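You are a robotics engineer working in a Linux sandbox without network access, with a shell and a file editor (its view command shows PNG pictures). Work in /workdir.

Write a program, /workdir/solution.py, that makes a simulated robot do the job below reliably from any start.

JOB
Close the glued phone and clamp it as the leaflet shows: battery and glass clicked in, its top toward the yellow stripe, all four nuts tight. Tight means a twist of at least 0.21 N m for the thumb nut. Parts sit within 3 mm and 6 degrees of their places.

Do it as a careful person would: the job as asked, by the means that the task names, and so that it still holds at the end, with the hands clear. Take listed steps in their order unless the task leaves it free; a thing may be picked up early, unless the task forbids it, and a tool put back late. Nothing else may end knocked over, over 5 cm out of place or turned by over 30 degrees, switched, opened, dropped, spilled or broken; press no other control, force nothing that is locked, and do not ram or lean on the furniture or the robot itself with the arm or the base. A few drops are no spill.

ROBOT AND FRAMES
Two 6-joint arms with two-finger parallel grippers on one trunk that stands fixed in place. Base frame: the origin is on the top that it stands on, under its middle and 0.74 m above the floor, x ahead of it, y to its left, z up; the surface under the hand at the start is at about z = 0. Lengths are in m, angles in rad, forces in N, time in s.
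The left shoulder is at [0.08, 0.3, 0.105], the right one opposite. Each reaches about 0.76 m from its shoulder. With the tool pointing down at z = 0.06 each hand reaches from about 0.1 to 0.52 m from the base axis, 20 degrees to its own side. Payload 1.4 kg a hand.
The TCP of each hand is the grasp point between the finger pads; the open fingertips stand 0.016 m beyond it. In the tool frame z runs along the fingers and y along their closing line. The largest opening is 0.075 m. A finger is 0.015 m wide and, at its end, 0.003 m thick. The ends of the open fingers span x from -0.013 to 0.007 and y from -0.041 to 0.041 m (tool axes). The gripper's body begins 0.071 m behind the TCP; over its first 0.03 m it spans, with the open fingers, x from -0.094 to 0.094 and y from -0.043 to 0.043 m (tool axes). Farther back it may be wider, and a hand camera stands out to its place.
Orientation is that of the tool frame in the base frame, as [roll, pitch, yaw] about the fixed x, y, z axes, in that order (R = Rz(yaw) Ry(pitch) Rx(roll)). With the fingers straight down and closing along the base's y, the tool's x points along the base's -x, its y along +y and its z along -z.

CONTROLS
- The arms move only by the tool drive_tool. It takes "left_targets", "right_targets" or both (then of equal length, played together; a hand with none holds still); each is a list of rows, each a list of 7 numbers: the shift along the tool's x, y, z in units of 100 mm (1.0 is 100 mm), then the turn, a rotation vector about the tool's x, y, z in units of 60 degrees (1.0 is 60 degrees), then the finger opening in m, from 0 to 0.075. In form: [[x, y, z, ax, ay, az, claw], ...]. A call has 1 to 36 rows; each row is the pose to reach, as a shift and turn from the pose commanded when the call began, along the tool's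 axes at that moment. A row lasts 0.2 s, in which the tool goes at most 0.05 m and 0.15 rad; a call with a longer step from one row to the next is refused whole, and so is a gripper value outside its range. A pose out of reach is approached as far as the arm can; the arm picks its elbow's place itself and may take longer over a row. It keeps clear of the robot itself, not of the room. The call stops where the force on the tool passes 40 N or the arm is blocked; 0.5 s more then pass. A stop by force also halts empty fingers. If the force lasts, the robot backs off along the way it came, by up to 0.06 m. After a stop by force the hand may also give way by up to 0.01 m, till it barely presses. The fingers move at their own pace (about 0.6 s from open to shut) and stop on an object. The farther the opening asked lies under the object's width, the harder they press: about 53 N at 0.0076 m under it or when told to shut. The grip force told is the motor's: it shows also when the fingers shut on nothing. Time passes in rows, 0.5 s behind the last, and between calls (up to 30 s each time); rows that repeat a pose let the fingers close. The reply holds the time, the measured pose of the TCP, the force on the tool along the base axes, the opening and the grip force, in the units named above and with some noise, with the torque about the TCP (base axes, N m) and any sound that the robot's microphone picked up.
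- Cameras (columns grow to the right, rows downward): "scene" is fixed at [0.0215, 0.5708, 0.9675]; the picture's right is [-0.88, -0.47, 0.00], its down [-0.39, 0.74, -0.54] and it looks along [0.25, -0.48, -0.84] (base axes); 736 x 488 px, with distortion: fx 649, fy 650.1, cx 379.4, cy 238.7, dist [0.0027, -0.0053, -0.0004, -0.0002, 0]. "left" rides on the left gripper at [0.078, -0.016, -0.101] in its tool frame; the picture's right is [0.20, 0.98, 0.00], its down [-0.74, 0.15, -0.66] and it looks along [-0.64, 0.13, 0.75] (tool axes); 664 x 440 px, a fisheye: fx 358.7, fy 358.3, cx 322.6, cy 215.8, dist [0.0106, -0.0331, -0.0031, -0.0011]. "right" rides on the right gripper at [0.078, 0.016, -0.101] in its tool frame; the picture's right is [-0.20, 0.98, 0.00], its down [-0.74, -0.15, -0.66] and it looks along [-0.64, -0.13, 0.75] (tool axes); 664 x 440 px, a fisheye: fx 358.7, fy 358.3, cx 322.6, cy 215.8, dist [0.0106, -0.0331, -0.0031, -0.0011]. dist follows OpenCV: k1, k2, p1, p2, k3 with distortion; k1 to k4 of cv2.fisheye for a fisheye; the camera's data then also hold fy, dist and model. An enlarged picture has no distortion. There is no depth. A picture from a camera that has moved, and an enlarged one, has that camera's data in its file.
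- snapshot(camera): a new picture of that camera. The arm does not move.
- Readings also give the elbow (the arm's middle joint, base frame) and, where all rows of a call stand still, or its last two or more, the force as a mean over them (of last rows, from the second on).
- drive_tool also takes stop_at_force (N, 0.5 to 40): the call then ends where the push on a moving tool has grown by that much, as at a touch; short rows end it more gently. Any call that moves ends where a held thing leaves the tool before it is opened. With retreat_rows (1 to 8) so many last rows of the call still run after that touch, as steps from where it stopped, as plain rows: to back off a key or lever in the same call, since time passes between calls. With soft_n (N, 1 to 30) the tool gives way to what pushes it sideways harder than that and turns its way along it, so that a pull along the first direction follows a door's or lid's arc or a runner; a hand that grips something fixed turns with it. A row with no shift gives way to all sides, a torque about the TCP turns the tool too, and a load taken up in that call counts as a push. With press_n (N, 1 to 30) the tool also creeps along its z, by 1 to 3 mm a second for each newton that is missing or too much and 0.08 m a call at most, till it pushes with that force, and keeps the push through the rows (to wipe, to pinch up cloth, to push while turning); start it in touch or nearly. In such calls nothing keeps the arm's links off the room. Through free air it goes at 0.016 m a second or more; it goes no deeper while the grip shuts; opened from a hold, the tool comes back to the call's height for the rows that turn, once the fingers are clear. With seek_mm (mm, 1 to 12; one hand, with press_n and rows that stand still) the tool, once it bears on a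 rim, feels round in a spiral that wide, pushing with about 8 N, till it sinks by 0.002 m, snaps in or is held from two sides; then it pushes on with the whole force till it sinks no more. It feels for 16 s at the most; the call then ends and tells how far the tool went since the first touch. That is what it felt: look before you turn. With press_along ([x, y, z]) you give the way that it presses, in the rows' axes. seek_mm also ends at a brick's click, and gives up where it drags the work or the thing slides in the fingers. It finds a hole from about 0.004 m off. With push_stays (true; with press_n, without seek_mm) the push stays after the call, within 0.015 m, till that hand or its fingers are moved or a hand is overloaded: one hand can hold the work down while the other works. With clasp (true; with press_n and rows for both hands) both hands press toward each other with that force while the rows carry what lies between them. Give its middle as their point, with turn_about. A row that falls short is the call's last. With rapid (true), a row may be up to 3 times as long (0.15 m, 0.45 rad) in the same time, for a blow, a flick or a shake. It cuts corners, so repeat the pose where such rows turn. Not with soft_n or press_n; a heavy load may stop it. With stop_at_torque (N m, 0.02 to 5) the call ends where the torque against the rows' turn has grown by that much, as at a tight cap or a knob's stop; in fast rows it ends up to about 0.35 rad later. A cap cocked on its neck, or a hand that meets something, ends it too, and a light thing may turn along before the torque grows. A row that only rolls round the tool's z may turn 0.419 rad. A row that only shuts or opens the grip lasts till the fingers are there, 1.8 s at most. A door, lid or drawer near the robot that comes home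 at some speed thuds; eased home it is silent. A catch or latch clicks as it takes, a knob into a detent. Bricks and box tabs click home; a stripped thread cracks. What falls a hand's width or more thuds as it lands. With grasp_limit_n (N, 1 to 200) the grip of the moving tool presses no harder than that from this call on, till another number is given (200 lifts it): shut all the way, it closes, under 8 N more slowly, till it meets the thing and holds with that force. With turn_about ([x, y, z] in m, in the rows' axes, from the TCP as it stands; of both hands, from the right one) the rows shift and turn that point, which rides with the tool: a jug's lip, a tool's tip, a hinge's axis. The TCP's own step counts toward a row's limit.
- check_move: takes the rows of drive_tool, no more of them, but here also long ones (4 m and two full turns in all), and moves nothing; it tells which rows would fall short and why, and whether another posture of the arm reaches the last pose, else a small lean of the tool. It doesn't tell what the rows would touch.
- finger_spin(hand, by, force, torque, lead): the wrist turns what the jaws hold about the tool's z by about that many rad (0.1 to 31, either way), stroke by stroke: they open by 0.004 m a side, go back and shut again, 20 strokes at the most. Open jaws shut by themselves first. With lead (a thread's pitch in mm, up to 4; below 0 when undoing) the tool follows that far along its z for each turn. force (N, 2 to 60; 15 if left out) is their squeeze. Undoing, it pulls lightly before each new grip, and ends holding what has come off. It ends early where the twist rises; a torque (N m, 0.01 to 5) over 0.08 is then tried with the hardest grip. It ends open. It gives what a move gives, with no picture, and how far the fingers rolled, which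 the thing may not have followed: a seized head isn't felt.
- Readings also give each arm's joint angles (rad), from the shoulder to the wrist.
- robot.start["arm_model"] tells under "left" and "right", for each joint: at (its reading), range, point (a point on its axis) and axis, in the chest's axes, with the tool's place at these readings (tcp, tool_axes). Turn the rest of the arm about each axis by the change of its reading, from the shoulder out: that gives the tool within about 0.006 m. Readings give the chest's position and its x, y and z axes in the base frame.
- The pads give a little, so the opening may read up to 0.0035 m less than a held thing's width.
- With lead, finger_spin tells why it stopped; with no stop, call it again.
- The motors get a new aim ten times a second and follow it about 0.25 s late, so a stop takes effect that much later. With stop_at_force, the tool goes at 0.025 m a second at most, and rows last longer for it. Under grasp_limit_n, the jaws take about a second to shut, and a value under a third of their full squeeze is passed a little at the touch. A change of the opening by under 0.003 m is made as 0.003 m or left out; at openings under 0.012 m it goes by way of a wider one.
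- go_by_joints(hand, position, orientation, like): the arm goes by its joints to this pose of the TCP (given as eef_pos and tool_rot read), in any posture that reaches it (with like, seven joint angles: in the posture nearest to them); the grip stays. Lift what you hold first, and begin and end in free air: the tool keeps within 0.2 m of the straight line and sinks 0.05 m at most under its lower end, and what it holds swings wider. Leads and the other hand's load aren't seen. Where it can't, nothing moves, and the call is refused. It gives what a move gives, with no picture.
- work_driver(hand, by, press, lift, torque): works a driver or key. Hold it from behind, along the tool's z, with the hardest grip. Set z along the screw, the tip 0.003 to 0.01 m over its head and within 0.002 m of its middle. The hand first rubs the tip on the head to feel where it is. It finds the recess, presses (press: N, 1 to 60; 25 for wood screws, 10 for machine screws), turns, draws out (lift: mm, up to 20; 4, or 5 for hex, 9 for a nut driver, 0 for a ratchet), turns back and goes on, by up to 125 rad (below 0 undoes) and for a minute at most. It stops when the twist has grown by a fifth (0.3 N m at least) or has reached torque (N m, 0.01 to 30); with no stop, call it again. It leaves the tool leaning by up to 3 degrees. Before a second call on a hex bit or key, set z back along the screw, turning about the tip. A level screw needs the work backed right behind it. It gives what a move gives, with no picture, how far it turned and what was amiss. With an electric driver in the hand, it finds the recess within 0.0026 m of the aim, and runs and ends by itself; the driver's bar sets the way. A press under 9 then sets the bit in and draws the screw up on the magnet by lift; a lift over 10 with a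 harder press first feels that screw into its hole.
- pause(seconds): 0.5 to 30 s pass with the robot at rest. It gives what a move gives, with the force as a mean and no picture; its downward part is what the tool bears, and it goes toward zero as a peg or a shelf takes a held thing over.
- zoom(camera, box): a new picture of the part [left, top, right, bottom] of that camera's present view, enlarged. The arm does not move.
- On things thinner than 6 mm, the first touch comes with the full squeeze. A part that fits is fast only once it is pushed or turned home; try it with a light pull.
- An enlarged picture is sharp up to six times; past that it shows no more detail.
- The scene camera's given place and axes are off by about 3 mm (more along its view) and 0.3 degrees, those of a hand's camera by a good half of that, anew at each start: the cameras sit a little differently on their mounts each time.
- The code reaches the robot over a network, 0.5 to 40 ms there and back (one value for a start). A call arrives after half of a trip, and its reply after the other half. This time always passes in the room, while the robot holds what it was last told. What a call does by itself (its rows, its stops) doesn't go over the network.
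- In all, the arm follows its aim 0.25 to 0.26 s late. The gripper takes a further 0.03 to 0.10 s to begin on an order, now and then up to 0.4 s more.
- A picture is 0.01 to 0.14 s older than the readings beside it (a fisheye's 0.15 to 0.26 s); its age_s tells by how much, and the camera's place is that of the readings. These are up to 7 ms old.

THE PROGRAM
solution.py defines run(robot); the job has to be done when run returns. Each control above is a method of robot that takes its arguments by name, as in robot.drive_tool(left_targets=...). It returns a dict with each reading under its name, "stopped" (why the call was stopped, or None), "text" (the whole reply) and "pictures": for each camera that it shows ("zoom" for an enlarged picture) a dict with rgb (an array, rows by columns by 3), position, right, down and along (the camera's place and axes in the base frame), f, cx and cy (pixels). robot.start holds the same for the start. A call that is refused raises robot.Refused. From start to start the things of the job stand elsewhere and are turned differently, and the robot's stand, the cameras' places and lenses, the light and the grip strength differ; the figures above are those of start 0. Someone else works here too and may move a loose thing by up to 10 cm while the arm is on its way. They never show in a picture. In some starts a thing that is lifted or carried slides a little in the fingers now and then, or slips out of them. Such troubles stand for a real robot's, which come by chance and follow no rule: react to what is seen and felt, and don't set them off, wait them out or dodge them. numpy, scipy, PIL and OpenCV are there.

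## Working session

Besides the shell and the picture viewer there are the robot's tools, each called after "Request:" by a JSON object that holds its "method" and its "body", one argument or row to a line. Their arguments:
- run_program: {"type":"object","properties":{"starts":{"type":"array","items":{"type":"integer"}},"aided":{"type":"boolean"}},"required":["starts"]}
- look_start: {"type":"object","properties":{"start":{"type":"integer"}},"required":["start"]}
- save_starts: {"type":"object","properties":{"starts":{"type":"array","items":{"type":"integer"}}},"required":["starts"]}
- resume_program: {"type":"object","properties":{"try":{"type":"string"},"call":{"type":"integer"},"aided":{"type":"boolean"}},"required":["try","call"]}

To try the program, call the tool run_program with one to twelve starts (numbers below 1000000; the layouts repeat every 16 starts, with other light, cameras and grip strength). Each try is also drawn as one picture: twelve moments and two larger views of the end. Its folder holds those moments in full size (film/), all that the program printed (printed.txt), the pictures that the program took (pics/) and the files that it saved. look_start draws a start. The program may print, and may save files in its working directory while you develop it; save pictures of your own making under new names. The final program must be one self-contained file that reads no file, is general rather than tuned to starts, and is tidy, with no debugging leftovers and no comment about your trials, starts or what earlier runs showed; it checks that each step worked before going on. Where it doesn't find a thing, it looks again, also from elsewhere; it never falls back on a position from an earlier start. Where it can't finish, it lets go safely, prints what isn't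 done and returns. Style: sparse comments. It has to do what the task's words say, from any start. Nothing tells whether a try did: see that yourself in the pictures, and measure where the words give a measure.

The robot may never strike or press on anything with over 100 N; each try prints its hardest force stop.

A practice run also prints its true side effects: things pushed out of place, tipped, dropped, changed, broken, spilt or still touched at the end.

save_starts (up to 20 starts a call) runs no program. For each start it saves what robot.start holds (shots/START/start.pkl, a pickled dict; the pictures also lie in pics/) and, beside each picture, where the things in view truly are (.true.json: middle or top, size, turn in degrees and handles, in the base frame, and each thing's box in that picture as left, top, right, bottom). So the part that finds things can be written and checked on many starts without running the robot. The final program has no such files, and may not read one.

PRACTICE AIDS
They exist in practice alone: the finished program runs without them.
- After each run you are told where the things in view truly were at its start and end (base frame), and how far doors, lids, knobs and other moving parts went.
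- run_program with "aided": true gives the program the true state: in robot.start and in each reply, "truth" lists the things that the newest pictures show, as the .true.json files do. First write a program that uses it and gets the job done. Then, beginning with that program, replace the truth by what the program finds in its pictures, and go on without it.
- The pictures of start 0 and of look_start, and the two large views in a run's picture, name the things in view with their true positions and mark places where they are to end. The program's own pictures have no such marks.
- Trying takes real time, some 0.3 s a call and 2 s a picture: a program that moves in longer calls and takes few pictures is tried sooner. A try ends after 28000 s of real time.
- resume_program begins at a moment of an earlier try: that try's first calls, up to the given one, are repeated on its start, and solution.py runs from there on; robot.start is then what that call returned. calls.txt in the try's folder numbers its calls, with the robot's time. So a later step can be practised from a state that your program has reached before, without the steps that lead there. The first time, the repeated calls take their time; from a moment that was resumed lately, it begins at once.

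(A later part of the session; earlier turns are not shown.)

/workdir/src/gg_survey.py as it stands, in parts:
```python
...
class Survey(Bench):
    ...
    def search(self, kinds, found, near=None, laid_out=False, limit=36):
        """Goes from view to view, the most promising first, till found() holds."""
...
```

```bash
cd /workdir; cat src/i_fasten.py; cat dev/hooks.py
```

```text
# ---------------------------------------------------------------- clicking in and screwing down

CLICK = 1.5 * MM
PITCH = 1 * MM
NUT_RESTS, NUT_RUNS = 5.7 * MM, 0.15 * MM
NUT_ROOM = 11 * MM
TIGHT = 0.35
NOTCH = 5 * DEG


class Fastening(Handling):
    def __init__(self, robot):
        super().__init__(robot)
        self.drag = {arm: [0.05] for arm in self.arms}

    def press(self, slot, x):
        """Pushes on the part with the fingertips, harder and harder till it snaps."""
        def goal(lift):
            return self.base.pose @ slot.seat @ shift(x, 0, slot.kind.height + lift) @ grip.pose

        terrain, choices = self.terrain(without=[slot.part]), []
        for arm in self.arms:
            for grip in (Grip((0, 0, 0, yaw, 13, 0), tilt) for yaw in range(0, 360, 30) for tilt in TILTS):
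                cost = strain(arm, goal(0)[None], 20 * MM, grip.width, terrain)[0] + 2 * grip.cost + 0.3 * (not arm.busy)
                if np.isfinite(cost) and leeway(arm.loaded(arm.joints(goal(0)), -36 * UP)) > 0:
                    choices.append((cost, arm, grip))
        if not choices:
            raise Trouble("out of reach")
        _, arm, grip = min(choices, key=lambda c: c[0])
        self.travel(arm, goal(30 * MM), grip.width)
        self.see_base(arm)
        arm.glide(goal(4 * MM), 6 * MM)
        self.see_base(arm)
        arm.settle(goal(4 * MM), [1.5, 1.5, 2, 2, 2, 4])
        arm.glide(goal(-2 * MM), 2 * MM)
        touch, push = inverse(arm.name, arm.reading), 0.0
        for level in (8, 12, 16, 20, 23, 26, 29, 32, 34):
            start, push = push, push + np.clip(level - arm.force[2], 1, 9)
            if arm.send([arm.loaded(touch, -f * UP) for f in (*np.linspace(start, push, 3), push, push)]):
                push = 0.0
            if not push or "snap" in self.wire.sounds:
                break
        arm.send([arm.loaded(touch, -f * UP) for f in np.linspace(push, -2, 6)])
        self.withdraw(arm)

    def click_in(self, slot):
        """Presses till the part is heard to snap and seen to have sunk; a part that won't is placed anew."""
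        while True:
            off = self.inspect(slot)
            if off[2] < (-0.3 if "snap" in self.wire.sounds else -1.1):
                break
            if slot.tries == 3 or slot.kind is BATTERY and np.abs(off[:2]).max() > 1.3:
                self.vacate(slot)
                raise Trouble(f"the {slot.kind.name} won't click in")
            self.wire.sounds, slot.tries = "", slot.tries + 1
            self.press(slot, (0, 18 * MM, -18 * MM)[slot.tries - 1])
            slot.seat = raised(slot.seat, -CLICK * (1 if "snap" in self.wire.sounds else 0.3))
        self.wire.sounds = ""

    def spans(self, arm, grip, slot, terrain):
        """For each like turn of the nut, how far the hand can turn on clockwise from there."""
        yaws = yaw_of(slot.seat) + np.arange(0, 2 * np.pi - NOTCH / 2, NOTCH)
        poses = self.above(slot, 0) @ np.array([turn("z", yaw) for yaw in yaws]) @ grip.pose
        able = np.isfinite(strain(arm, poses, 20 * MM, grip.width + NUT_ROOM, terrain))
        spans = np.cumprod([np.roll(able, k) for k in range(len(yaws))], 0)[1:].sum(0) * NOTCH
        return yaws[::6], spans[::6]

    def twist(self, arm, grip, slot, start, end, **options):
        """Turns the hand about a stud from one (yaw, lift) to another."""
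        start, end = np.array(start), np.array(end)
        pace = 0.33 if abs(grip.tilt) < 6 * DEG else 0.2
        steps = (start + s * (end - start) for s in easing(abs(end - start)[0] / pace))
        way = [arm.joints(self.above(slot, lift) @ turn("z", yaw) @ grip.pose) for yaw, lift in steps]
        return arm.attempt(way, rapid=True, **options)

    def engage(self, move):
        """Starts the thread with the nut still in the grip that brought it."""
        arm, slot = move.arm, move.slot
        self.assign(arm.held, slot, move.way_out, NUT_RESTS)
        arm.held = None
        yaws, spans = self.spans(arm, move.grip, slot, self.terrain(without=[slot.part]))
        span = np.clip(spans[0], 60 * DEG, 150 * DEG)
        sunk = span / (2 * np.pi) * PITCH
        self.twist(arm, move.grip, slot, (yaws[0], slot.drop), (yaws[0] - span, slot.drop - sunk), stop_at_torque=0.3)
        slot.seat = raised(slot.seat, -sunk) @ turn("z", -span)
        arm.set_jaws(move.grip.width + NUT_ROOM, rest=1)
        self.withdraw(arm)

    def stroke(self, arm, grip, slot, first, last, lift):
        """Turns the gripped nut fast while it is far from the bar, then by steps; returns the yaw reached and the twist."""
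        def at(yaw):
            return yaw, lift - (first - yaw) / (2 * np.pi) * PITCH - (1 * MM if lift > NUT_RESTS - 0.6 * MM else 0)

        yaw, twist = max(last, first - max(lift - NUT_RUNS, 0) / PITCH * 2 * np.pi), 0.0
        if yaw < first and self.twist(arm, grip, slot, at(first), at(yaw), stop_at_torque=0.3):
            now = yaw_of(inv(self.base.pose) @ arm.pose @ inv(grip.pose))
            return first - np.clip(wrap(first - now - 2) + 2, 0, first - last), twist
        if yaw == last and lift > 1.5 * MM:
            self.drag[arm].append(arm.torque[2])
        while yaw > last and twist < TIGHT:
            yaw, before = max(last, yaw - np.clip((TIGHT + 0.05 - twist) / 0.016, 3, 20) * DEG), yaw
            if self.twist(arm, grip, slot, at(before), at(yaw)):
                break
            twist = arm.torque[2] - np.median(self.drag[arm])
        return yaw, twist

    def tighten(self, slot):
        lift, terrain, choices = self.inspect(slot)[2] * MM, self.terrain(without=[slot.part]), []
        for arm in self.arms:
            for grip in kind_grips(NUT):
                yaws, spans = self.spans(arm, grip, slot, terrain)
                worth = spans.max() / DEG - 25 * grip.cost - 3 * abs(grip.tilt) / DEG + 20 * arm.busy
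                choices += [(worth, arm, grip, yaws[spans.argmax()], spans.max())] if spans.max() > 29 * DEG else []
        if not choices:
            raise Trouble("out of reach")
        _, arm, grip, first, span = max(choices, key=lambda c: c[0])
        last = first - (span + DEG) // (30 * DEG) * 30 * DEG

        def ready(height):
            return self.above(slot, lift + height) @ turn("z", first) @ grip.pose

        self.travel(arm, ready(24 * MM), grip.width + NUT_ROOM)
        self.see_base(arm)
        arm.settle(ready(20 * MM), [1.5, 1.5, 5, 2, 2, 3])
        arm.glide(ready(0), 5 * MM)
        idle, lowest, seen = 0.0, lift, np.inf
        while idle < 800 * DEG:
            if lift < max(seen - 0.9 * MM, 1.2 * MM) or idle > 400 * DEG:
                off = self.see_seat(arm, slot, np.array([0.4, 0.4, 0.7, 0.3, 0.3, 8]), 6)
                if off is None:
                    raise Trouble("can't see the nut")
                lift = seen = off[2] * MM
                if lift < lowest - 0.3 * MM:
                    idle, lowest = 0.0, lift
            arm.settle(ready(0.8 * MM), [1.4, 1.4, 2.4, 1.5, 1.5, 3], tries=4)
            arm.set_jaws(0.0, rest=1)
            if abs(arm.opening - grip.width + 1 * MM) > 3.5 * MM:
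                raise Trouble("missed the grip")
            yaw, twist = self.stroke(arm, grip, slot, first, last, lift)
            lift -= (first - yaw) / (2 * np.pi) * PITCH
            slot.seat = raised(slot.pose, lift) @ turn("z", yaw)
            arm.set_jaws(grip.width + NUT_ROOM, rest=1)
            if twist >= TIGHT:
                self.withdraw(arm)
                if self.inspect(slot)[2] > 0.8:
                    raise Trouble("the nut jams above the bar")
                return
            idle += max(first - yaw, 60 * DEG)
            if self.twist(arm, grip, slot, (yaw, lift), (first, lift)):
                raise Trouble("the hand is blocked")
        raise Trouble("the nut doesn't go down")


# ---------------------------------------------------------------- the job

class Job(Fastening):
    def __init__(self, robot):
        super().__init__(robot)
        self.move = None

    def advance(self, kind):
        """One step toward having all parts of this kind in place."""
        self.seek(BASE)
        if self.move and self.move.arm.held:
            self.unload()
        slot = next((s for s in self.slots if s.kind is kind and s.part and not s.done), None)
        if slot:
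            {BATTERY: self.click_in, GLASS: self.click_in, NUT: self.tighten}.get(kind, self.inspect)(slot)
            slot.done = True
            return
        self.seek(kind)
        move = self.move = self.choose(kind)
        if not move:
            for part in [p for p in self.lying() if p.kind is kind]:
                self.forget(part)
            raise Trouble(f"can't get at the {kind.name}")
        self.take(move)
        if not move.slot:
            return self.set_down(move.arm, move.way_out)
        self.failed[move.slot, move.arm, move.grip] += 1
        self.insert(move.arm, move.slot, move.way_out)
        if kind is NUT:
            return self.engage(move)
        self.assign(move.part, move.slot, move.way_out)
        self.wire.sounds = ""
        self.let_go(move.arm)

    def unload(self):
        """Puts what is in the hand on the table."""
        move = self.move
        move.part.pose = move.arm.pose @ move.arm.grip
        aside = self.put_down(move.part, {(move.arm, move.grip): (0.0, None)})
        if not aside:
            raise Stuck(f"no room to put the {move.part.kind.name} down")
        self.set_down(move.arm, aside.way_out)

    def recover(self):
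        """Gets the hands free after a step went wrong, and notes a part that has slipped out."""
        self.wire.pause()
        move = self.move
        if move and move.arm.held and move.arm.opening < move.grip.width - 5 * MM:
            move.part.pose, move.arm.held = move.arm.pose @ move.arm.grip, None
            if move.slot and norm((move.part.pose - self.above(move.slot, 0))[:2, 3]) < 8 * MM:
                self.assign(move.part, move.slot, move.way_out, NUT_RESTS * (move.slot.kind is NUT))
            else:
                self.forget(move.part)
        for arm in self.arms:
            if arm.held:
                arm.glide(raised(arm.pose, max(0.09 - arm.pose[2, 3], 0)), 5 * MM)
            elif arm.busy and arm.pose[2, 3] < 0.1:
                self.let_go(arm)

    def persist(self, action, done):
        for _ in range(14):
            try:
                while not done():
                    action()
                return
            except Stuck:
                raise
            except Trouble as trouble:
                reason = trouble
                try:
                    self.recover()
                except Trouble:
                    continue
        raise Stuck(reason)

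    def complete(self):
        for k, slot in enumerate(self.slots):
            self.persist(lambda: self.advance(slot.kind), lambda: sum(s.done for s in self.slots) > k)

    def assemble(self):
        self.persist(self.survey, lambda: self.surveyed)
        self.complete()
        # A nut may have slackened as the other end of its bar was drawn down.
        for slot in self.slots[-4:]:
            slot.done = False
        self.complete()

    def retire(self):
        """Leaves the hands empty and clear of the work."""
        try:
            self.persist(self.unload, lambda: not any(arm.held for arm in self.arms))
            self.persist(self.park_both, lambda: not any(arm.busy for arm in self.arms))
        except Stuck as trouble:
            print(f"The hands aren't clear: {trouble}.")


def run(robot):
    job = Job(robot)
    try:
        job.assemble()
    except Trouble as trouble:
        print(f"Stopped: {trouble}. Not done:", ", ".join(s.kind.name for s in job.slots if not s.done))
    else:
        print("The phone is closed and clamped.")
    job.retire()
import pickle,time,os,sys,traceback
np.set_printoptions(precision=2,suppress=True,linewidth=200)
NAMES={'clamp base':BASE,'end cradle':CRADLE,'glued phone':PHONE,'front glass':GLASS,'slim battery pack':BATTERY,'pressure pad':PAD,'clamp bar':BAR,'stop sleeve':SLEEVE,'thumb nut':NUT}
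def truepose(t): return flat(*t['centre'][:2],t['foot_top_z'][0],(t['yaw']+15*(t['name']=='thumb nut'))*DEG)
def draw(pic,bodies,k=1,crop=False):
    e=Edges(pic,bodies); im=cv2.resize(pic.rgb,None,fx=k,fy=k,interpolation=cv2.INTER_CUBIC)
    if len(e.X)==0: return im
    o,s=e.search(3*e.pixel); hit=((abs(o)<1.32*e.pixel)&(s>0.15)).any(1)
    for (u,v),h in zip(e.uv,hit): cv2.circle(im,(int(((u+.5)*k-.5)*16),int(((v+.5)*k-.5)*16)),14,(0,255,255) if h else (255,0,0),-1,cv2.LINE_AA,4)
    if crop:
        lo=np.maximum(e.uv.min(0)-15,0)*k; hi=(e.uv.max(0)+15)*k; im=im[int(lo[1]):int(hi[1]),int(lo[0]):int(hi[0])]
    return im
def tile(ims,name,cols=3,w=600,h=450):
    out=np.zeros((h*((len(ims)+cols-1)//cols),w*cols,3),'u1')
    for i,m in enumerate(ims):
        k=min(w/m.shape[1],h/m.shape[0]); m=cv2.resize(m,(int(m.shape[1]*k),int(m.shape[0]*k)),interpolation=cv2.INTER_AREA if k<1 else cv2.INTER_CUBIC)
        out[i//cols*h:i//cols*h+m.shape[0],i%cols*w:i%cols*w+m.shape[1]]=m
    cv2.imwrite(name,out[...,::-1])
class DEV: calls=0; truth=[]; lastfit=None; t0=time.time(); log=None; keys=set(); job=None; save=True
def log(*a):
    if DEV.log is None: DEV.log=open('log.txt','w',buffering=1)
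    DEV.log.write(f'[{DEV.calls}] '+' '.join(str(x) for x in a)+'\n')
def install():
    global fit,print
    print=log
    _call=Wire.call
    def call(self,control,**k):
        DEV.calls+=1; r=_call(self,control,**k)
        if r.get('truth'): DEV.truth=r['truth']
        new=[x for x in r if x not in DEV.keys and 'times;' not in x and x!='taken' and 'allow a turn' not in x]
        if DEV.keys and new: log('NEWKEYS',{x:r[x] for x in new if x not in('pictures','truth')})
        DEV.keys|=set(r)
        if r.get('stopped'): log('STOP',r['stopped'])
        for line in r['text'].splitlines():
            if 'times;' not in line and not line.startswith(('stops so far','t:','force','mean','left_','right_','chest','taken','left joints','right joints','every row')): log('TEXT',line)
        return r
    Wire.call=call
    _fit=fit
    def fit(pictures,bodies,reach):
        _fit(pictures,bodies,reach); DEV.lastfit=bodies; DEV.nfit=getattr(DEV,'nfit',0)+1
    _match=Bench.match
    def match(self,eye,pictures,part,**k):
        t=time.process_time(); n0=getattr(DEV,'nfit',0); r,gain=_match(self,eye,pictures,part,**k); B=list(r.values()); m=r[part]; held=eye.held
        log(' obs',sys._getframe(1).f_code.co_name,eye.name,part.kind.name,'OK' if m.support>.6 else 'FAIL',f'sup {m.support:.2f} sh {m.shown:.2f} n {m.matched:.0f} z {norm(m.z):.1f}',np.round(m.delta/UNITS,1),
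            *([f'held {r[held].support:.2f}',np.round(r['grip'].delta/UNITS,1)] if held else []),*[f'x {r[p].support:.2f}' for p in k.get('extra') or ()],f'fits {DEV.nfit-n0} {time.process_time()-t:.1f}s')
        os.makedirs('dbg',exist_ok=True); ims=[draw(p,B) for p in pictures]; H=max(i.shape[0] for i in ims)
        if sys._getframe(1).f_code.co_name!='attempt' or m.support>.5: cv2.imwrite(f'dbg/{DEV.calls:04d}_{part.kind.name}.jpg',np.hstack([np.pad(i,((0,H-i.shape[0]),(0,0),(0,0))) for i in ims])[...,::-1],[1,85])
        with open('obs.pkl','ab') as f: pickle.dump(dict(call=DEV.calls,eye=eye.name,kind=part.kind.name,id=int(part.index[0]),link=getattr(eye,'link',None),q=inverse(eye.name,eye.reading) if eye.name!='scene' else None,mount=eye.mount,T=m.pose,cov=m.spread@m.cov@m.spread.T,sup=m.support,part=part.pose,held=held and held.kind.name,
            bodies=[(k2 if isinstance(k2,str) else k2.kind.name,b.pose,b.seen,b.support) for k2,b in r.items()],npics=len(pictures),truth=tr(part.kind)),f)
        return r,gain
    Bench.match=match
    _settle=Arm.settle
    def settle(self,goal,tolerance,point=(0,0,TIP),**k):
        a=self.miss(goal,point)/UNITS; r=_settle(self,goal,tolerance,point,**k); log(' settle',r,np.round(a,1),'->',np.round(self.miss(goal,point)/UNITS,1)); return r
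    Arm.settle=settle
    def short(a):
        if isinstance(a,Move): return f'<{a.part.kind.name} {a.arm.name} tilt {a.grip.tilt/DEG:.0f} w {a.grip.width*1000:.0f} cost {a.cost:.1f} at {(a.part.pose[:3,3]*1000).round()} -> '+(f'slot {DEV.job.slots.index(a.slot)}>' if a.slot else f'table {(a.way_out[:2,3]*1000).round()}>')
        if isinstance(a,Slot): return f'slot{DEV.job.slots.index(a)}:{a.kind.name}'
        if isinstance(a,Part): return f'{a.kind.name}@{(a.pose[:3,3]*1000).round()}/{yaw_of(a.pose)/DEG:.0f}/{tilt_of(a.pose)/DEG:.0f}'
        if isinstance(a,Grip): return f'tilt{a.tilt/DEG:.0f}'
        if hasattr(a,'name'): return a.name
        if isinstance(a,Picture): return ''
        if isinstance(a,np.ndarray): return str((a[:3,3]*1000).round()) if a.shape==(4,4) else str(a.round(2)) if a.size<8 else '..'
        if isinstance(a,(list,tuple)): return ','.join(map(short,a)) if len(a)<4 else '..'
        if isinstance(a,float): return f'{a:.4g}'
        return '' if callable(a) else str(a)[:40]
    def wrapm(c,n,pre=True,post=False):
        f=getattr(c,n)
        def g(self,*a,**k):
            if pre: log(n.upper(),*map(short,a))
            r=f(self,*a,**k)
            if post and (r is not None or post==2): log(' =',n,short(r),*([] if pre else ['|',*map(short,a[:3])]))
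            return r
        setattr(c,n,g)
    for n in 'take set_down insert click_in press engage tighten unload recover retire forget calibrate vacate'.split(): wrapm(Job,n)
    for n in 'confirm offset find_fingers stroke'.split(): wrapm(Job,n,False,True)
    wrapm(Job,'see_seat',False,2); wrapm(Job,'travel')
    _init=Trouble.__init__
    def tinit(self,*a): _init(self,*a); log('TROUBLE',type(self).__name__,*a,'in',sys._getframe(1).f_code.co_name,sys._getframe(2).f_code.co_name)
    Trouble.__init__=tinit
    _send=Arm.send
    def send(self,*a,**k):
        r=_send(self,*a,**k); f=[sys._getframe(i).f_code.co_name for i in range(1,5)]
        if f[0]=='press' or 'twist' in f: log('  push' if f[0]=='press' else '  twist',self.force.round(1),self.torque.round(2),f'open {self.opening*1000:.1f} j6 {self.link[5]/DEG:.0f} z {self.pose[2,3]*1000:.1f}',self.wire.sounds)
        return r
    Arm.send=send
    _adv=Job.advance
    def advance(self,kind):
        if DEV.save: save_state(self,kind.name)
        _adv(self,kind)
    Job.advance=advance
    _jinit=Job.__init__
    def jinit(self,robot): DEV.job=self; _jinit(self,robot)
    Job.__init__=jinit
def devrun(robot,resume=None):
    install()
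    try:
        if resume:
            job=DEV.job=load_state(robot,*resume); real=Job.__new__; globals()['Job']=lambda r: job
        run(robot)
    except Exception:
        log('CRASH',traceback.format_exc()); raise
    finally:
        log('END t',DEV.job.wire.readings['t'],'real',round(time.time()-DEV.t0),'cpu',round(time.process_time()))
def tr(name):
    return [(t['centre'],t['yaw'],t['tilt'],t['foot_top_z']) for t in DEV.truth if NAMES.get(t['name']) is name]
class _P(pickle.Pickler):
    def persistent_id(self,o):
        if isinstance(o,type) and globals().get(o.__name__) is o: return o.__name__
        if isinstance(o,Kind): return o.name.upper()
        if o is DEV.robot: return '@robot'
        if isinstance(o,Grip):
            for k in KINDS[1:]:
                if o in kind_grips(k): return f'@grip {k.name.upper()} {kind_grips(k).index(o)}'
    def reducer_override(self,o):
        if isinstance(o,Move): return Move,tuple(o)
        if isinstance(o,Counter): return Counter,(),None,None,iter(o.items())
        if not isinstance(o,type) and globals().get(type(o).__name__) is type(o):
            d=dict(o.__dict__)
            if 'blurs' in d: d['blurs']={}; d['rgb']=None
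            return object.__new__,(type(o),),d
        return NotImplemented
class _U(pickle.Unpickler):
    def persistent_load(self,n):
        if n.startswith('@grip'): return kind_grips(globals()[n.split()[1]])[int(n.split()[2])]
        return DEV.robot if n=='@robot' else globals()[n]
def _new(c): return object.__new__(c)
def save_state(job,tag=''):
    DEV.robot=job.wire.robot; r=job.wire.readings
    job.wire.readings={k:v for k,v in r.items() if k not in('pictures','truth')}
    with open(f'state_{DEV.calls}.pkl','wb') as f: _P(f).dump(job)
    job.wire.readings=r; log('STATE',tag)
def load_state(robot,run,call):
    DEV.robot=robot; DEV.calls=call
    job=_U(open(f'/workdir/runs/{run}/state_{call}.pkl','rb')).load()
    if 't' in robot.start: job.wire.readings=robot.start
    return job
def loadpic(f):
    import json
    d=json.load(open(f+'.json')); d['rgb']=cv2.imread(f+'.png')[...,::-1].copy(); return Picture(d)
def multifit(p,shape,T,spread,n=30):
    rng=np.random.default_rng(0); best=None
    for k in range(n):
        b=Body(shape,inv(p.pose)@T,spread=spread); b.z=rng.normal(size=len(b.z))
        fit([p],[b],(16,8,4,2,1.2))
        if best is None or b.matched>best.matched: best=b
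    return best
def ortho(p,T,z,x0,x1,y0,y1,k=10,grid=True):
    xs=np.arange(x0,x1,1/k)+.5/k; ys=np.arange(y1,y0,-1/k)-.5/k; X,Y=np.meshgrid(xs,ys)
    uv=p.project(apply(T,np.stack([X,Y,np.full_like(X,z)],-1)*MM)).astype('f4')
    im=cv2.remap(p.rgb,uv,None,cv2.INTER_CUBIC)
    if grid:
        for x in range(int(np.ceil(x0)),int(x1)):
            u=int((x-x0)*k); cv2.line(im,(u,0),(u,12 if x%5==0 else 5),(255,255,0))
            if x%5==0: cv2.putText(im,str(x),(u-8,24),0,.35,(255,255,0))
        for y in range(int(np.ceil(y0)),int(y1)):
            v=int((y1-y)*k); cv2.line(im,(0,v),(12 if y%5==0 else 5,v),(255,255,0))
            if y%5==0: cv2.putText(im,str(y),(14,v+4),0,.35,(255,255,0))
    return im
```

```bash
cd /workdir; for s in 55 67 38 40; do echo "=== $s"; grep -v -E "^\[[0-9]*\]  (obs|settle)" runs/023_start$s/log.txt | awk '/no clear way in carry park/{c++} {l[NR]=$0} c==1&&!d{for(i=NR-14;i<=NR;i++)print l[i]; d=1}' | cut -c1-330; done; echo; tail -30 runs/023_start63/log.txt | cut -c1-250
```

```text
=== 55
[157] TRAVEL right [ 249. -124.   57.]
[170] STATE cradle
[170] TAKE <cradle left tilt 30 w 8 cost 2.8 at [ 239. -141.    0.] -> slot 1>
[170] TRAVEL left [ 241. -122.   59.] 0.075 [ 241. -122.   28.]
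[171] TEXT right hand would fall short: row 26 (row 26: joint 6 at its end (1 is at the shoulder); short by 0.005 m and 3.962 rad; another posture of the arm reaches the last pose)
[172] TEXT right hand would fall short: row 26 (row 26: joint 6 at its end (1 is at the shoulder); short by 0.005 m and 3.962 rad; another posture of the arm reaches the last pose)
[173] TEXT right hand would fall short: row 27 (row 27: joint 6 at its end (1 is at the shoulder); short by 0.005 m and 3.962 rad; another posture of the arm reaches the last pose)
[174] TEXT right hand would fall short: row 27 (row 27: joint 6 at its end (1 is at the shoulder); short by 0.005 m and 3.962 rad; another posture of the arm reaches the last pose)
[175] TEXT right hand would fall short: row 27 (row 27: joint 6 at its end (1 is at the shoulder); short by 0.009 m and 3.944 rad; another posture of the arm reaches the last pose)
[176] TEXT right hand would fall short: row 28 (row 28: joint 6 at its end (1 is at the shoulder); short by 0.009 m and 3.962 rad; another posture of the arm reaches the last pose)
[177] TEXT right hand would fall short: row 27 (row 27: joint 6 at its end (1 is at the shoulder); short by 0.009 m and 3.944 rad; another posture of the arm reaches the last pose)
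[178] TEXT right hand would fall short: row 28 (row 28: joint 6 at its end (1 is at the shoulder); short by 0.009 m and 3.962 rad; another posture of the arm reaches the last pose)
[179] TEXT right hand would fall short: row 28 (row 28: joint 6 at its end (1 is at the shoulder); short by 0.009 m and 3.944 rad; another posture of the arm reaches the last pose)
[180] TEXT right hand would fall short: row 29 (row 29: joint 6 at its end (1 is at the shoulder); short by 0.008 m and 3.962 rad; another posture of the arm reaches the last pose)
[180] TROUBLE Trouble no clear way in carry park
=== 67
[305] STATE glass
[305] TAKE <glass left tilt 5 w 58 cost 0.1 at [474. 265.  12.] -> slot 4>
[305] TRAVEL left [474. 267.  53.] 0.075 [474. 267.  29.]
[306] NEWKEYS {'right hand would fall short': 'row 25 (row 25: joint 6 at its end (1 is at the shoulder); short by 0.009 m and 4.032 rad; another posture of the arm reaches the last pose)'}
[306] TEXT right hand would fall short: row 25 (row 25: joint 6 at its end (1 is at the shoulder); short by 0.009 m and 4.032 rad; another posture of the arm reaches the last pose)
[307] TEXT right hand would fall short: row 25 (row 25: joint 6 at its end (1 is at the shoulder); short by 0.009 m and 4.032 rad; another posture of the arm reaches the last pose)
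[308] TEXT right hand would fall short: row 26 (row 26: joint 6 at its end (1 is at the shoulder); short by 0.009 m and 4.032 rad; another posture of the arm reaches the last pose)
[309] TEXT right hand would fall short: row 27 (row 27: joint 6 at its end (1 is at the shoulder); short by 0.009 m and 4.049 rad; another posture of the arm reaches the last pose)
[310] TEXT right hand would fall short: row 31 (row 31: joint 6 at its end (1 is at the shoulder); short by 0.008 m and 4.067 rad; another posture of the arm reaches the last pose)
[311] TEXT right hand would fall short: row 31 (row 31: joint 6 at its end (1 is at the shoulder); short by 0.008 m and 4.049 rad; another posture of the arm reaches the last pose)
[312] TEXT right hand would fall short: row 33 (row 33: joint 6 at its end (1 is at the shoulder); short by 0.008 m and 4.049 rad; another posture of the arm reaches the last pose)
[313] TEXT right hand would fall short: row 33 (row 33: joint 6 at its end (1 is at the shoulder); short by 0.008 m and 4.014 rad; another posture of the arm reaches the last pose)
[314] TEXT right hand would fall short: row 33 (row 33: joint 6 at its end (1 is at the shoulder); short by 0.008 m and 4.032 rad; another posture of the arm reaches the last pose)
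[315] TEXT right hand would fall short: row 33 (row 33: joint 6 at its end (1 is at the shoulder); short by 0.008 m and 4.014 rad; another posture of the arm reaches the last pose)
[315] TROUBLE Trouble no clear way in carry park
=== 38
[273] STATE glass
[273] TAKE <glass left tilt 0 w 58 cost 0.0 at [508. 270.  11.] -> slot 4>
[273] TRAVEL left [508. 270.  53.] 0.075 [508. 270.  28.]
[274] NEWKEYS {'right hand would fall short': 'row 26 (row 26: joint 6 at its end (1 is at the shoulder); short by 0.009 m and 3.979 rad; another posture of the arm reaches the last pose)'}
[274] TEXT right hand would fall short: row 26 (row 26: joint 6 at its end (1 is at the shoulder); short by 0.009 m and 3.979 rad; another posture of the arm reaches the last pose)
[275] TEXT right hand would fall short: row 26 (row 26: joint 6 at its end (1 is at the shoulder); short by 0.009 m and 3.979 rad; another posture of the arm reaches the last pose)
[276] TEXT right hand would fall short: row 27 (row 27: joint 6 at its end (1 is at the shoulder); short by 0.008 m and 3.979 rad; another posture of the arm reaches the last pose)
[277] TEXT right hand would fall short: row 31 (row 31: joint 6 at its end (1 is at the shoulder); short by 0.007 m and 4.014 rad; another posture of the arm reaches the last pose)
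[278] TEXT right hand would fall short: row 31 (row 31: joint 6 at its end (1 is at the shoulder); short by 0.007 m and 3.979 rad; another posture of the arm reaches the last pose)
[279] TEXT right hand would fall short: row 32 (row 32: joint 6 at its end (1 is at the shoulder); short by 0.008 m and 3.979 rad; another posture of the arm reaches the last pose)
[280] TEXT right hand would fall short: row 32 (row 32: joint 6 at its end (1 is at the shoulder); short by 0.008 m and 3.962 rad; another posture of the arm reaches the last pose)
[281] TEXT right hand would fall short: row 32 (row 32: joint 6 at its end (1 is at the shoulder); short by 0.007 m and 3.962 rad; another posture of the arm reaches the last pose)
[282] TEXT right hand would fall short: row 32 (row 32: joint 6 at its end (1 is at the shoulder); short by 0.008 m and 3.944 rad; another posture of the arm reaches the last pose)
[283] TEXT right hand would fall short: row 25 (row 25: joint 6 at its end (1 is at the shoulder); short by 0.009 m and 3.979 rad; another posture of the arm reaches the last pose)
[283] TROUBLE Trouble no clear way in carry park
=== 40
[762] STATE nut
[762] TIGHTEN slot12:nut
[764]  = see_seat [ 0.24  0.5   5.24 -0.13  0.18 11.65] | left slot12:nut [1.  1.  0.3 0.2 0.2 1. ]
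[764] TRAVEL right [231.   4. 103.] 0.0383
[765] TEXT left hand would fall short: row 25 (row 25: joint 4, 6 at its end (1 is at the shoulder); short by 0.005 m and 4.032 rad; another posture of the arm reaches the last pose)
[766] TEXT left hand would fall short: row 25 (row 25: joint 4, 6 at its end (1 is at the shoulder); short by 0.005 m and 4.032 rad; another posture of the arm reaches the last pose)
[767] TEXT left hand would fall short: row 25 (row 25: joint 4, 6 at its end (1 is at the shoulder); short by 0.005 m and 4.032 rad; another posture of the arm reaches the last pose)
[768] TEXT left hand would fall short: row 26 (row 26: joint 4, 6 at its end (1 is at the shoulder); short by 0.004 m and 4.032 rad; another posture of the arm reaches the last pose)
[769] TEXT left hand would fall short: row 25 (row 25: joint 6 at its end (1 is at the shoulder); short by 0.006 m and 4.014 rad; another posture of the arm reaches the last pose)
[770] TEXT left hand would fall short: row 27 (row 27: joint 6 at its end (1 is at the shoulder); short by 0.009 m and 4.014 rad; another posture of the arm reaches the last pose)
[771] TEXT left hand would fall short: row 27 (row 27: joint 6 at its end (1 is at the shoulder); short by 0.006 m and 4.014 rad; another posture of the arm reaches the last pose)
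[772] TEXT left hand would fall short: row 29 (row 29: joint 6 at its end (1 is at the shoulder); short by 0.008 m and 3.997 rad; another posture of the arm reaches the last pose)
[773] TEXT left hand would fall short: row 28 (row 28: joint 6 at its end (1 is at the shoulder); short by 0.007 m and 4.014 rad; another posture of the arm reaches the last pose)
[774] TEXT left hand would fall short: row 30 (row 30: joint 6 at its end (1 is at the shoulder); short by 0.008 m and 3.997 rad; another posture of the arm reaches the last pose)
[774] TROUBLE Trouble no clear way in carry park

[554]  obs attempt right sleeve FAIL sup 0.24 sh 1.00 n 23 z 1.1 [ 1.5 -2.6  0.   3.9  1.9 -0. ] fits 3 0.0s
[555]  obs look right cradle OK sup 0.96 sh 0.92 n 301 z 1.4 [-0.4 -0.2  0.2  0.1 -0.   0.1] fits 1 0.0s
[557]  obs look right cradle OK sup 0.93 sh 0.92 n 295 z 3.0 [ 1.  -0.4  0.2  0.  -0.1 -0.2] fits 1 0.0s
[557]  settle 0 [ 0.2  0.5  1.6  0.1  0.1 -0.5] -> [ 0.2  0.5  1.6  0.1  0.1 -0.5]
[559]  obs look right cradle OK sup 0.93 sh 0.91 n 323 z 1.6 [ 0.8  1.2 -0.2  0.2 -0.2  0.1] fits 1 0.0s
[559]  settle 0 [ 0.1  1.1 -0.2 -0.1 -0.3  0.2] -> [ 0.1  1.1 -0.2 -0.1 -0.3  0.2]
[561] INSERT right slot0:cradle [0. 0. 0.]
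[561] TRAVEL right [ 417. -109.   94.]
[562] TEXT right hand would fall short: row 26, 27, 28, 29, 30, 31, 32, 33, 34, 35, 36 (row 26: joint 6 at its end (1 is at the shoulder); short by 0.01 m and 3.002 rad; another posture of the arm reaches the last pose)
[563] TEXT right hand would fall short: row 26, 27, 28, 29, 30, 31, 32, 33, 34, 35, 36 (row 26: joint 4 at its end (1 is at the shoulder); short by 0.014 m and 5.707 rad; another posture of the arm reaches the last pose)
[564] TEXT right hand would fall short: row 26, 27, 28, 29, 30, 31, 32, 33, 34, 35, 36 (row 26: joint 6 at its end (1 is at the shoulder); short by 0.014 m and 2.897 rad; another posture of the arm reaches the last pose)
[565] TEXT right hand would fall short: row 26, 27, 28, 29, 30, 31, 32, 33, 34, 35, 36 (row 26: joint 4 at its end (1 is at the shoulder); short by 0.026 m and 5.829 rad; another posture of the arm reaches the last pose)
[566] TEXT right hand would fall short: row 24, 25, 26, 27, 28, 29, 30, 31, 32, 33, 34, 35, 36 (row 24: joint 6 at its end (1 is at the shoulder); short by 0.006 m and 2.862 rad; another posture of the arm reaches the last pose)
[567] TEXT right hand would fall short: row 23, 24, 25, 26, 27, 28, 29, 30, 31, 32, 33, 34, 35, 36 (row 23: joint 4 at its end (1 is at the shoulder); short by 0.007 m and 5.201 rad; another posture of the arm reaches the last pose)
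[568] TEXT right hand would fall short: row 23, 24, 25, 26, 27, 28, 29, 30, 31, 32, 33, 34, 35, 36 (row 23: joint 6 at its end (1 is at the shoulder); short by 0.004 m and 2.827 rad; another posture of the arm reaches the last pose)
[569] TEXT right hand would fall short: row 22, 23, 24, 25, 26, 27, 28, 29, 30, 31, 32, 33, 34, 35, 36 (row 22: joint 4, 6 at its end (1 is at the shoulder); short by 0.007 m and 2.88 rad; another posture of the arm reaches the last pose)
[570] TEXT right hand would fall short: row 26, 27, 28, 29, 30, 31, 32, 33, 34, 35 (row 26: joint 6 at its end (1 is at the shoulder); short by 0.008 m and 2.967 rad; another posture of the arm reaches the last pose)
[571] TEXT right hand would fall short: row 27, 28, 29, 30, 31, 32, 33, 34, 35, 36 (row 27: joint 6 at its end (1 is at the shoulder); short by 0.009 m and 2.967 rad; another posture of the arm reaches the last pose)
[571] TROUBLE Trouble no clear way in carry travel
[571] RECOVER
[573] TROUBLE Stuck no clear way in persist complete
[573] Stopped: no clear way. Not done: cradle, phone, battery, glass, pad, sleeve, sleeve, sleeve, sleeve, bar, bar, nut, nut, nut, nut
[573] RETIRE
[573] UNLOAD
[573] SET_DOWN right [ 180. -400.    0.]
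[573] TRAVEL right [ 207. -419.   57.]
[577]  obs review right bar OK sup 0.98 sh 1.00 n 289 z 0.6 [ 0.3 -0.1 -0.1 -0.  -0.   0. ] held 0.91 [ 0.2 -0.1  0.   0.2  0.3  0.1] fits 1 0.0s
[577]  obs review right bar OK sup 0.65 sh 0.64 n 133 z 1.4 [-3.7 -1.2 -1.8 -0.6 -0.3  1.3] held 0.91 [-0.  -0.   0.1  0.1 -0.   0. ] fits 4 0.1s
[586]  obs look right cradle OK sup 0.95 sh 0.94 n 335 z 0.8 [ 0.8 -0.   0.   0.1  0.3  0.2] fits 1 0.1s
[588] END t 503.4 real 1016 cpu 55
```

```bash
cd /workdir; for d in runs/023_*; do echo "== $d"; grep -E "TEXT.*fall short" $d/log.txt | python3 -c "
import sys,re,collections
c=collections.Counter()
for l in sys.stdin:
    m=re.search(r'short by ([\d.]+) m and ([\d.]+) rad',l)
    if m and float(m.group(2))>1.5: c['flip']+=1
    else: print('  ',l.strip()[:260])
print('  ',dict(c))
" | tail -8; done; grep -h "TEXT" runs/023_*/log.txt | grep -v "fall short" | sed 's/^\[[0-9]*\]//; s/[0-9.]\+/N/g' | sort | uniq -c | sort -rn | head
```

```text
== runs/023_start38
   {'flip': 280}
== runs/023_start40
   {'flip': 310}
== runs/023_start44
   {'flip': 300}
== runs/023_start49
   {'flip': 230}
== runs/023_start50
   {}
== runs/023_start53
   {'flip': 280}
== runs/023_start55
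   {'flip': 280}
== runs/023_start57
   {'flip': 210}
== runs/023_start59
   {'flip': 320}
== runs/023_start61
   {'flip': 160}
== runs/023_start63
   {'flip': 120}
== runs/023_start67
   {'flip': 280}
     18  TEXT heard: snap
      2  TEXT stopped in row N (right hand): the held thing left the tool; the commanded pose is now the measured one
```

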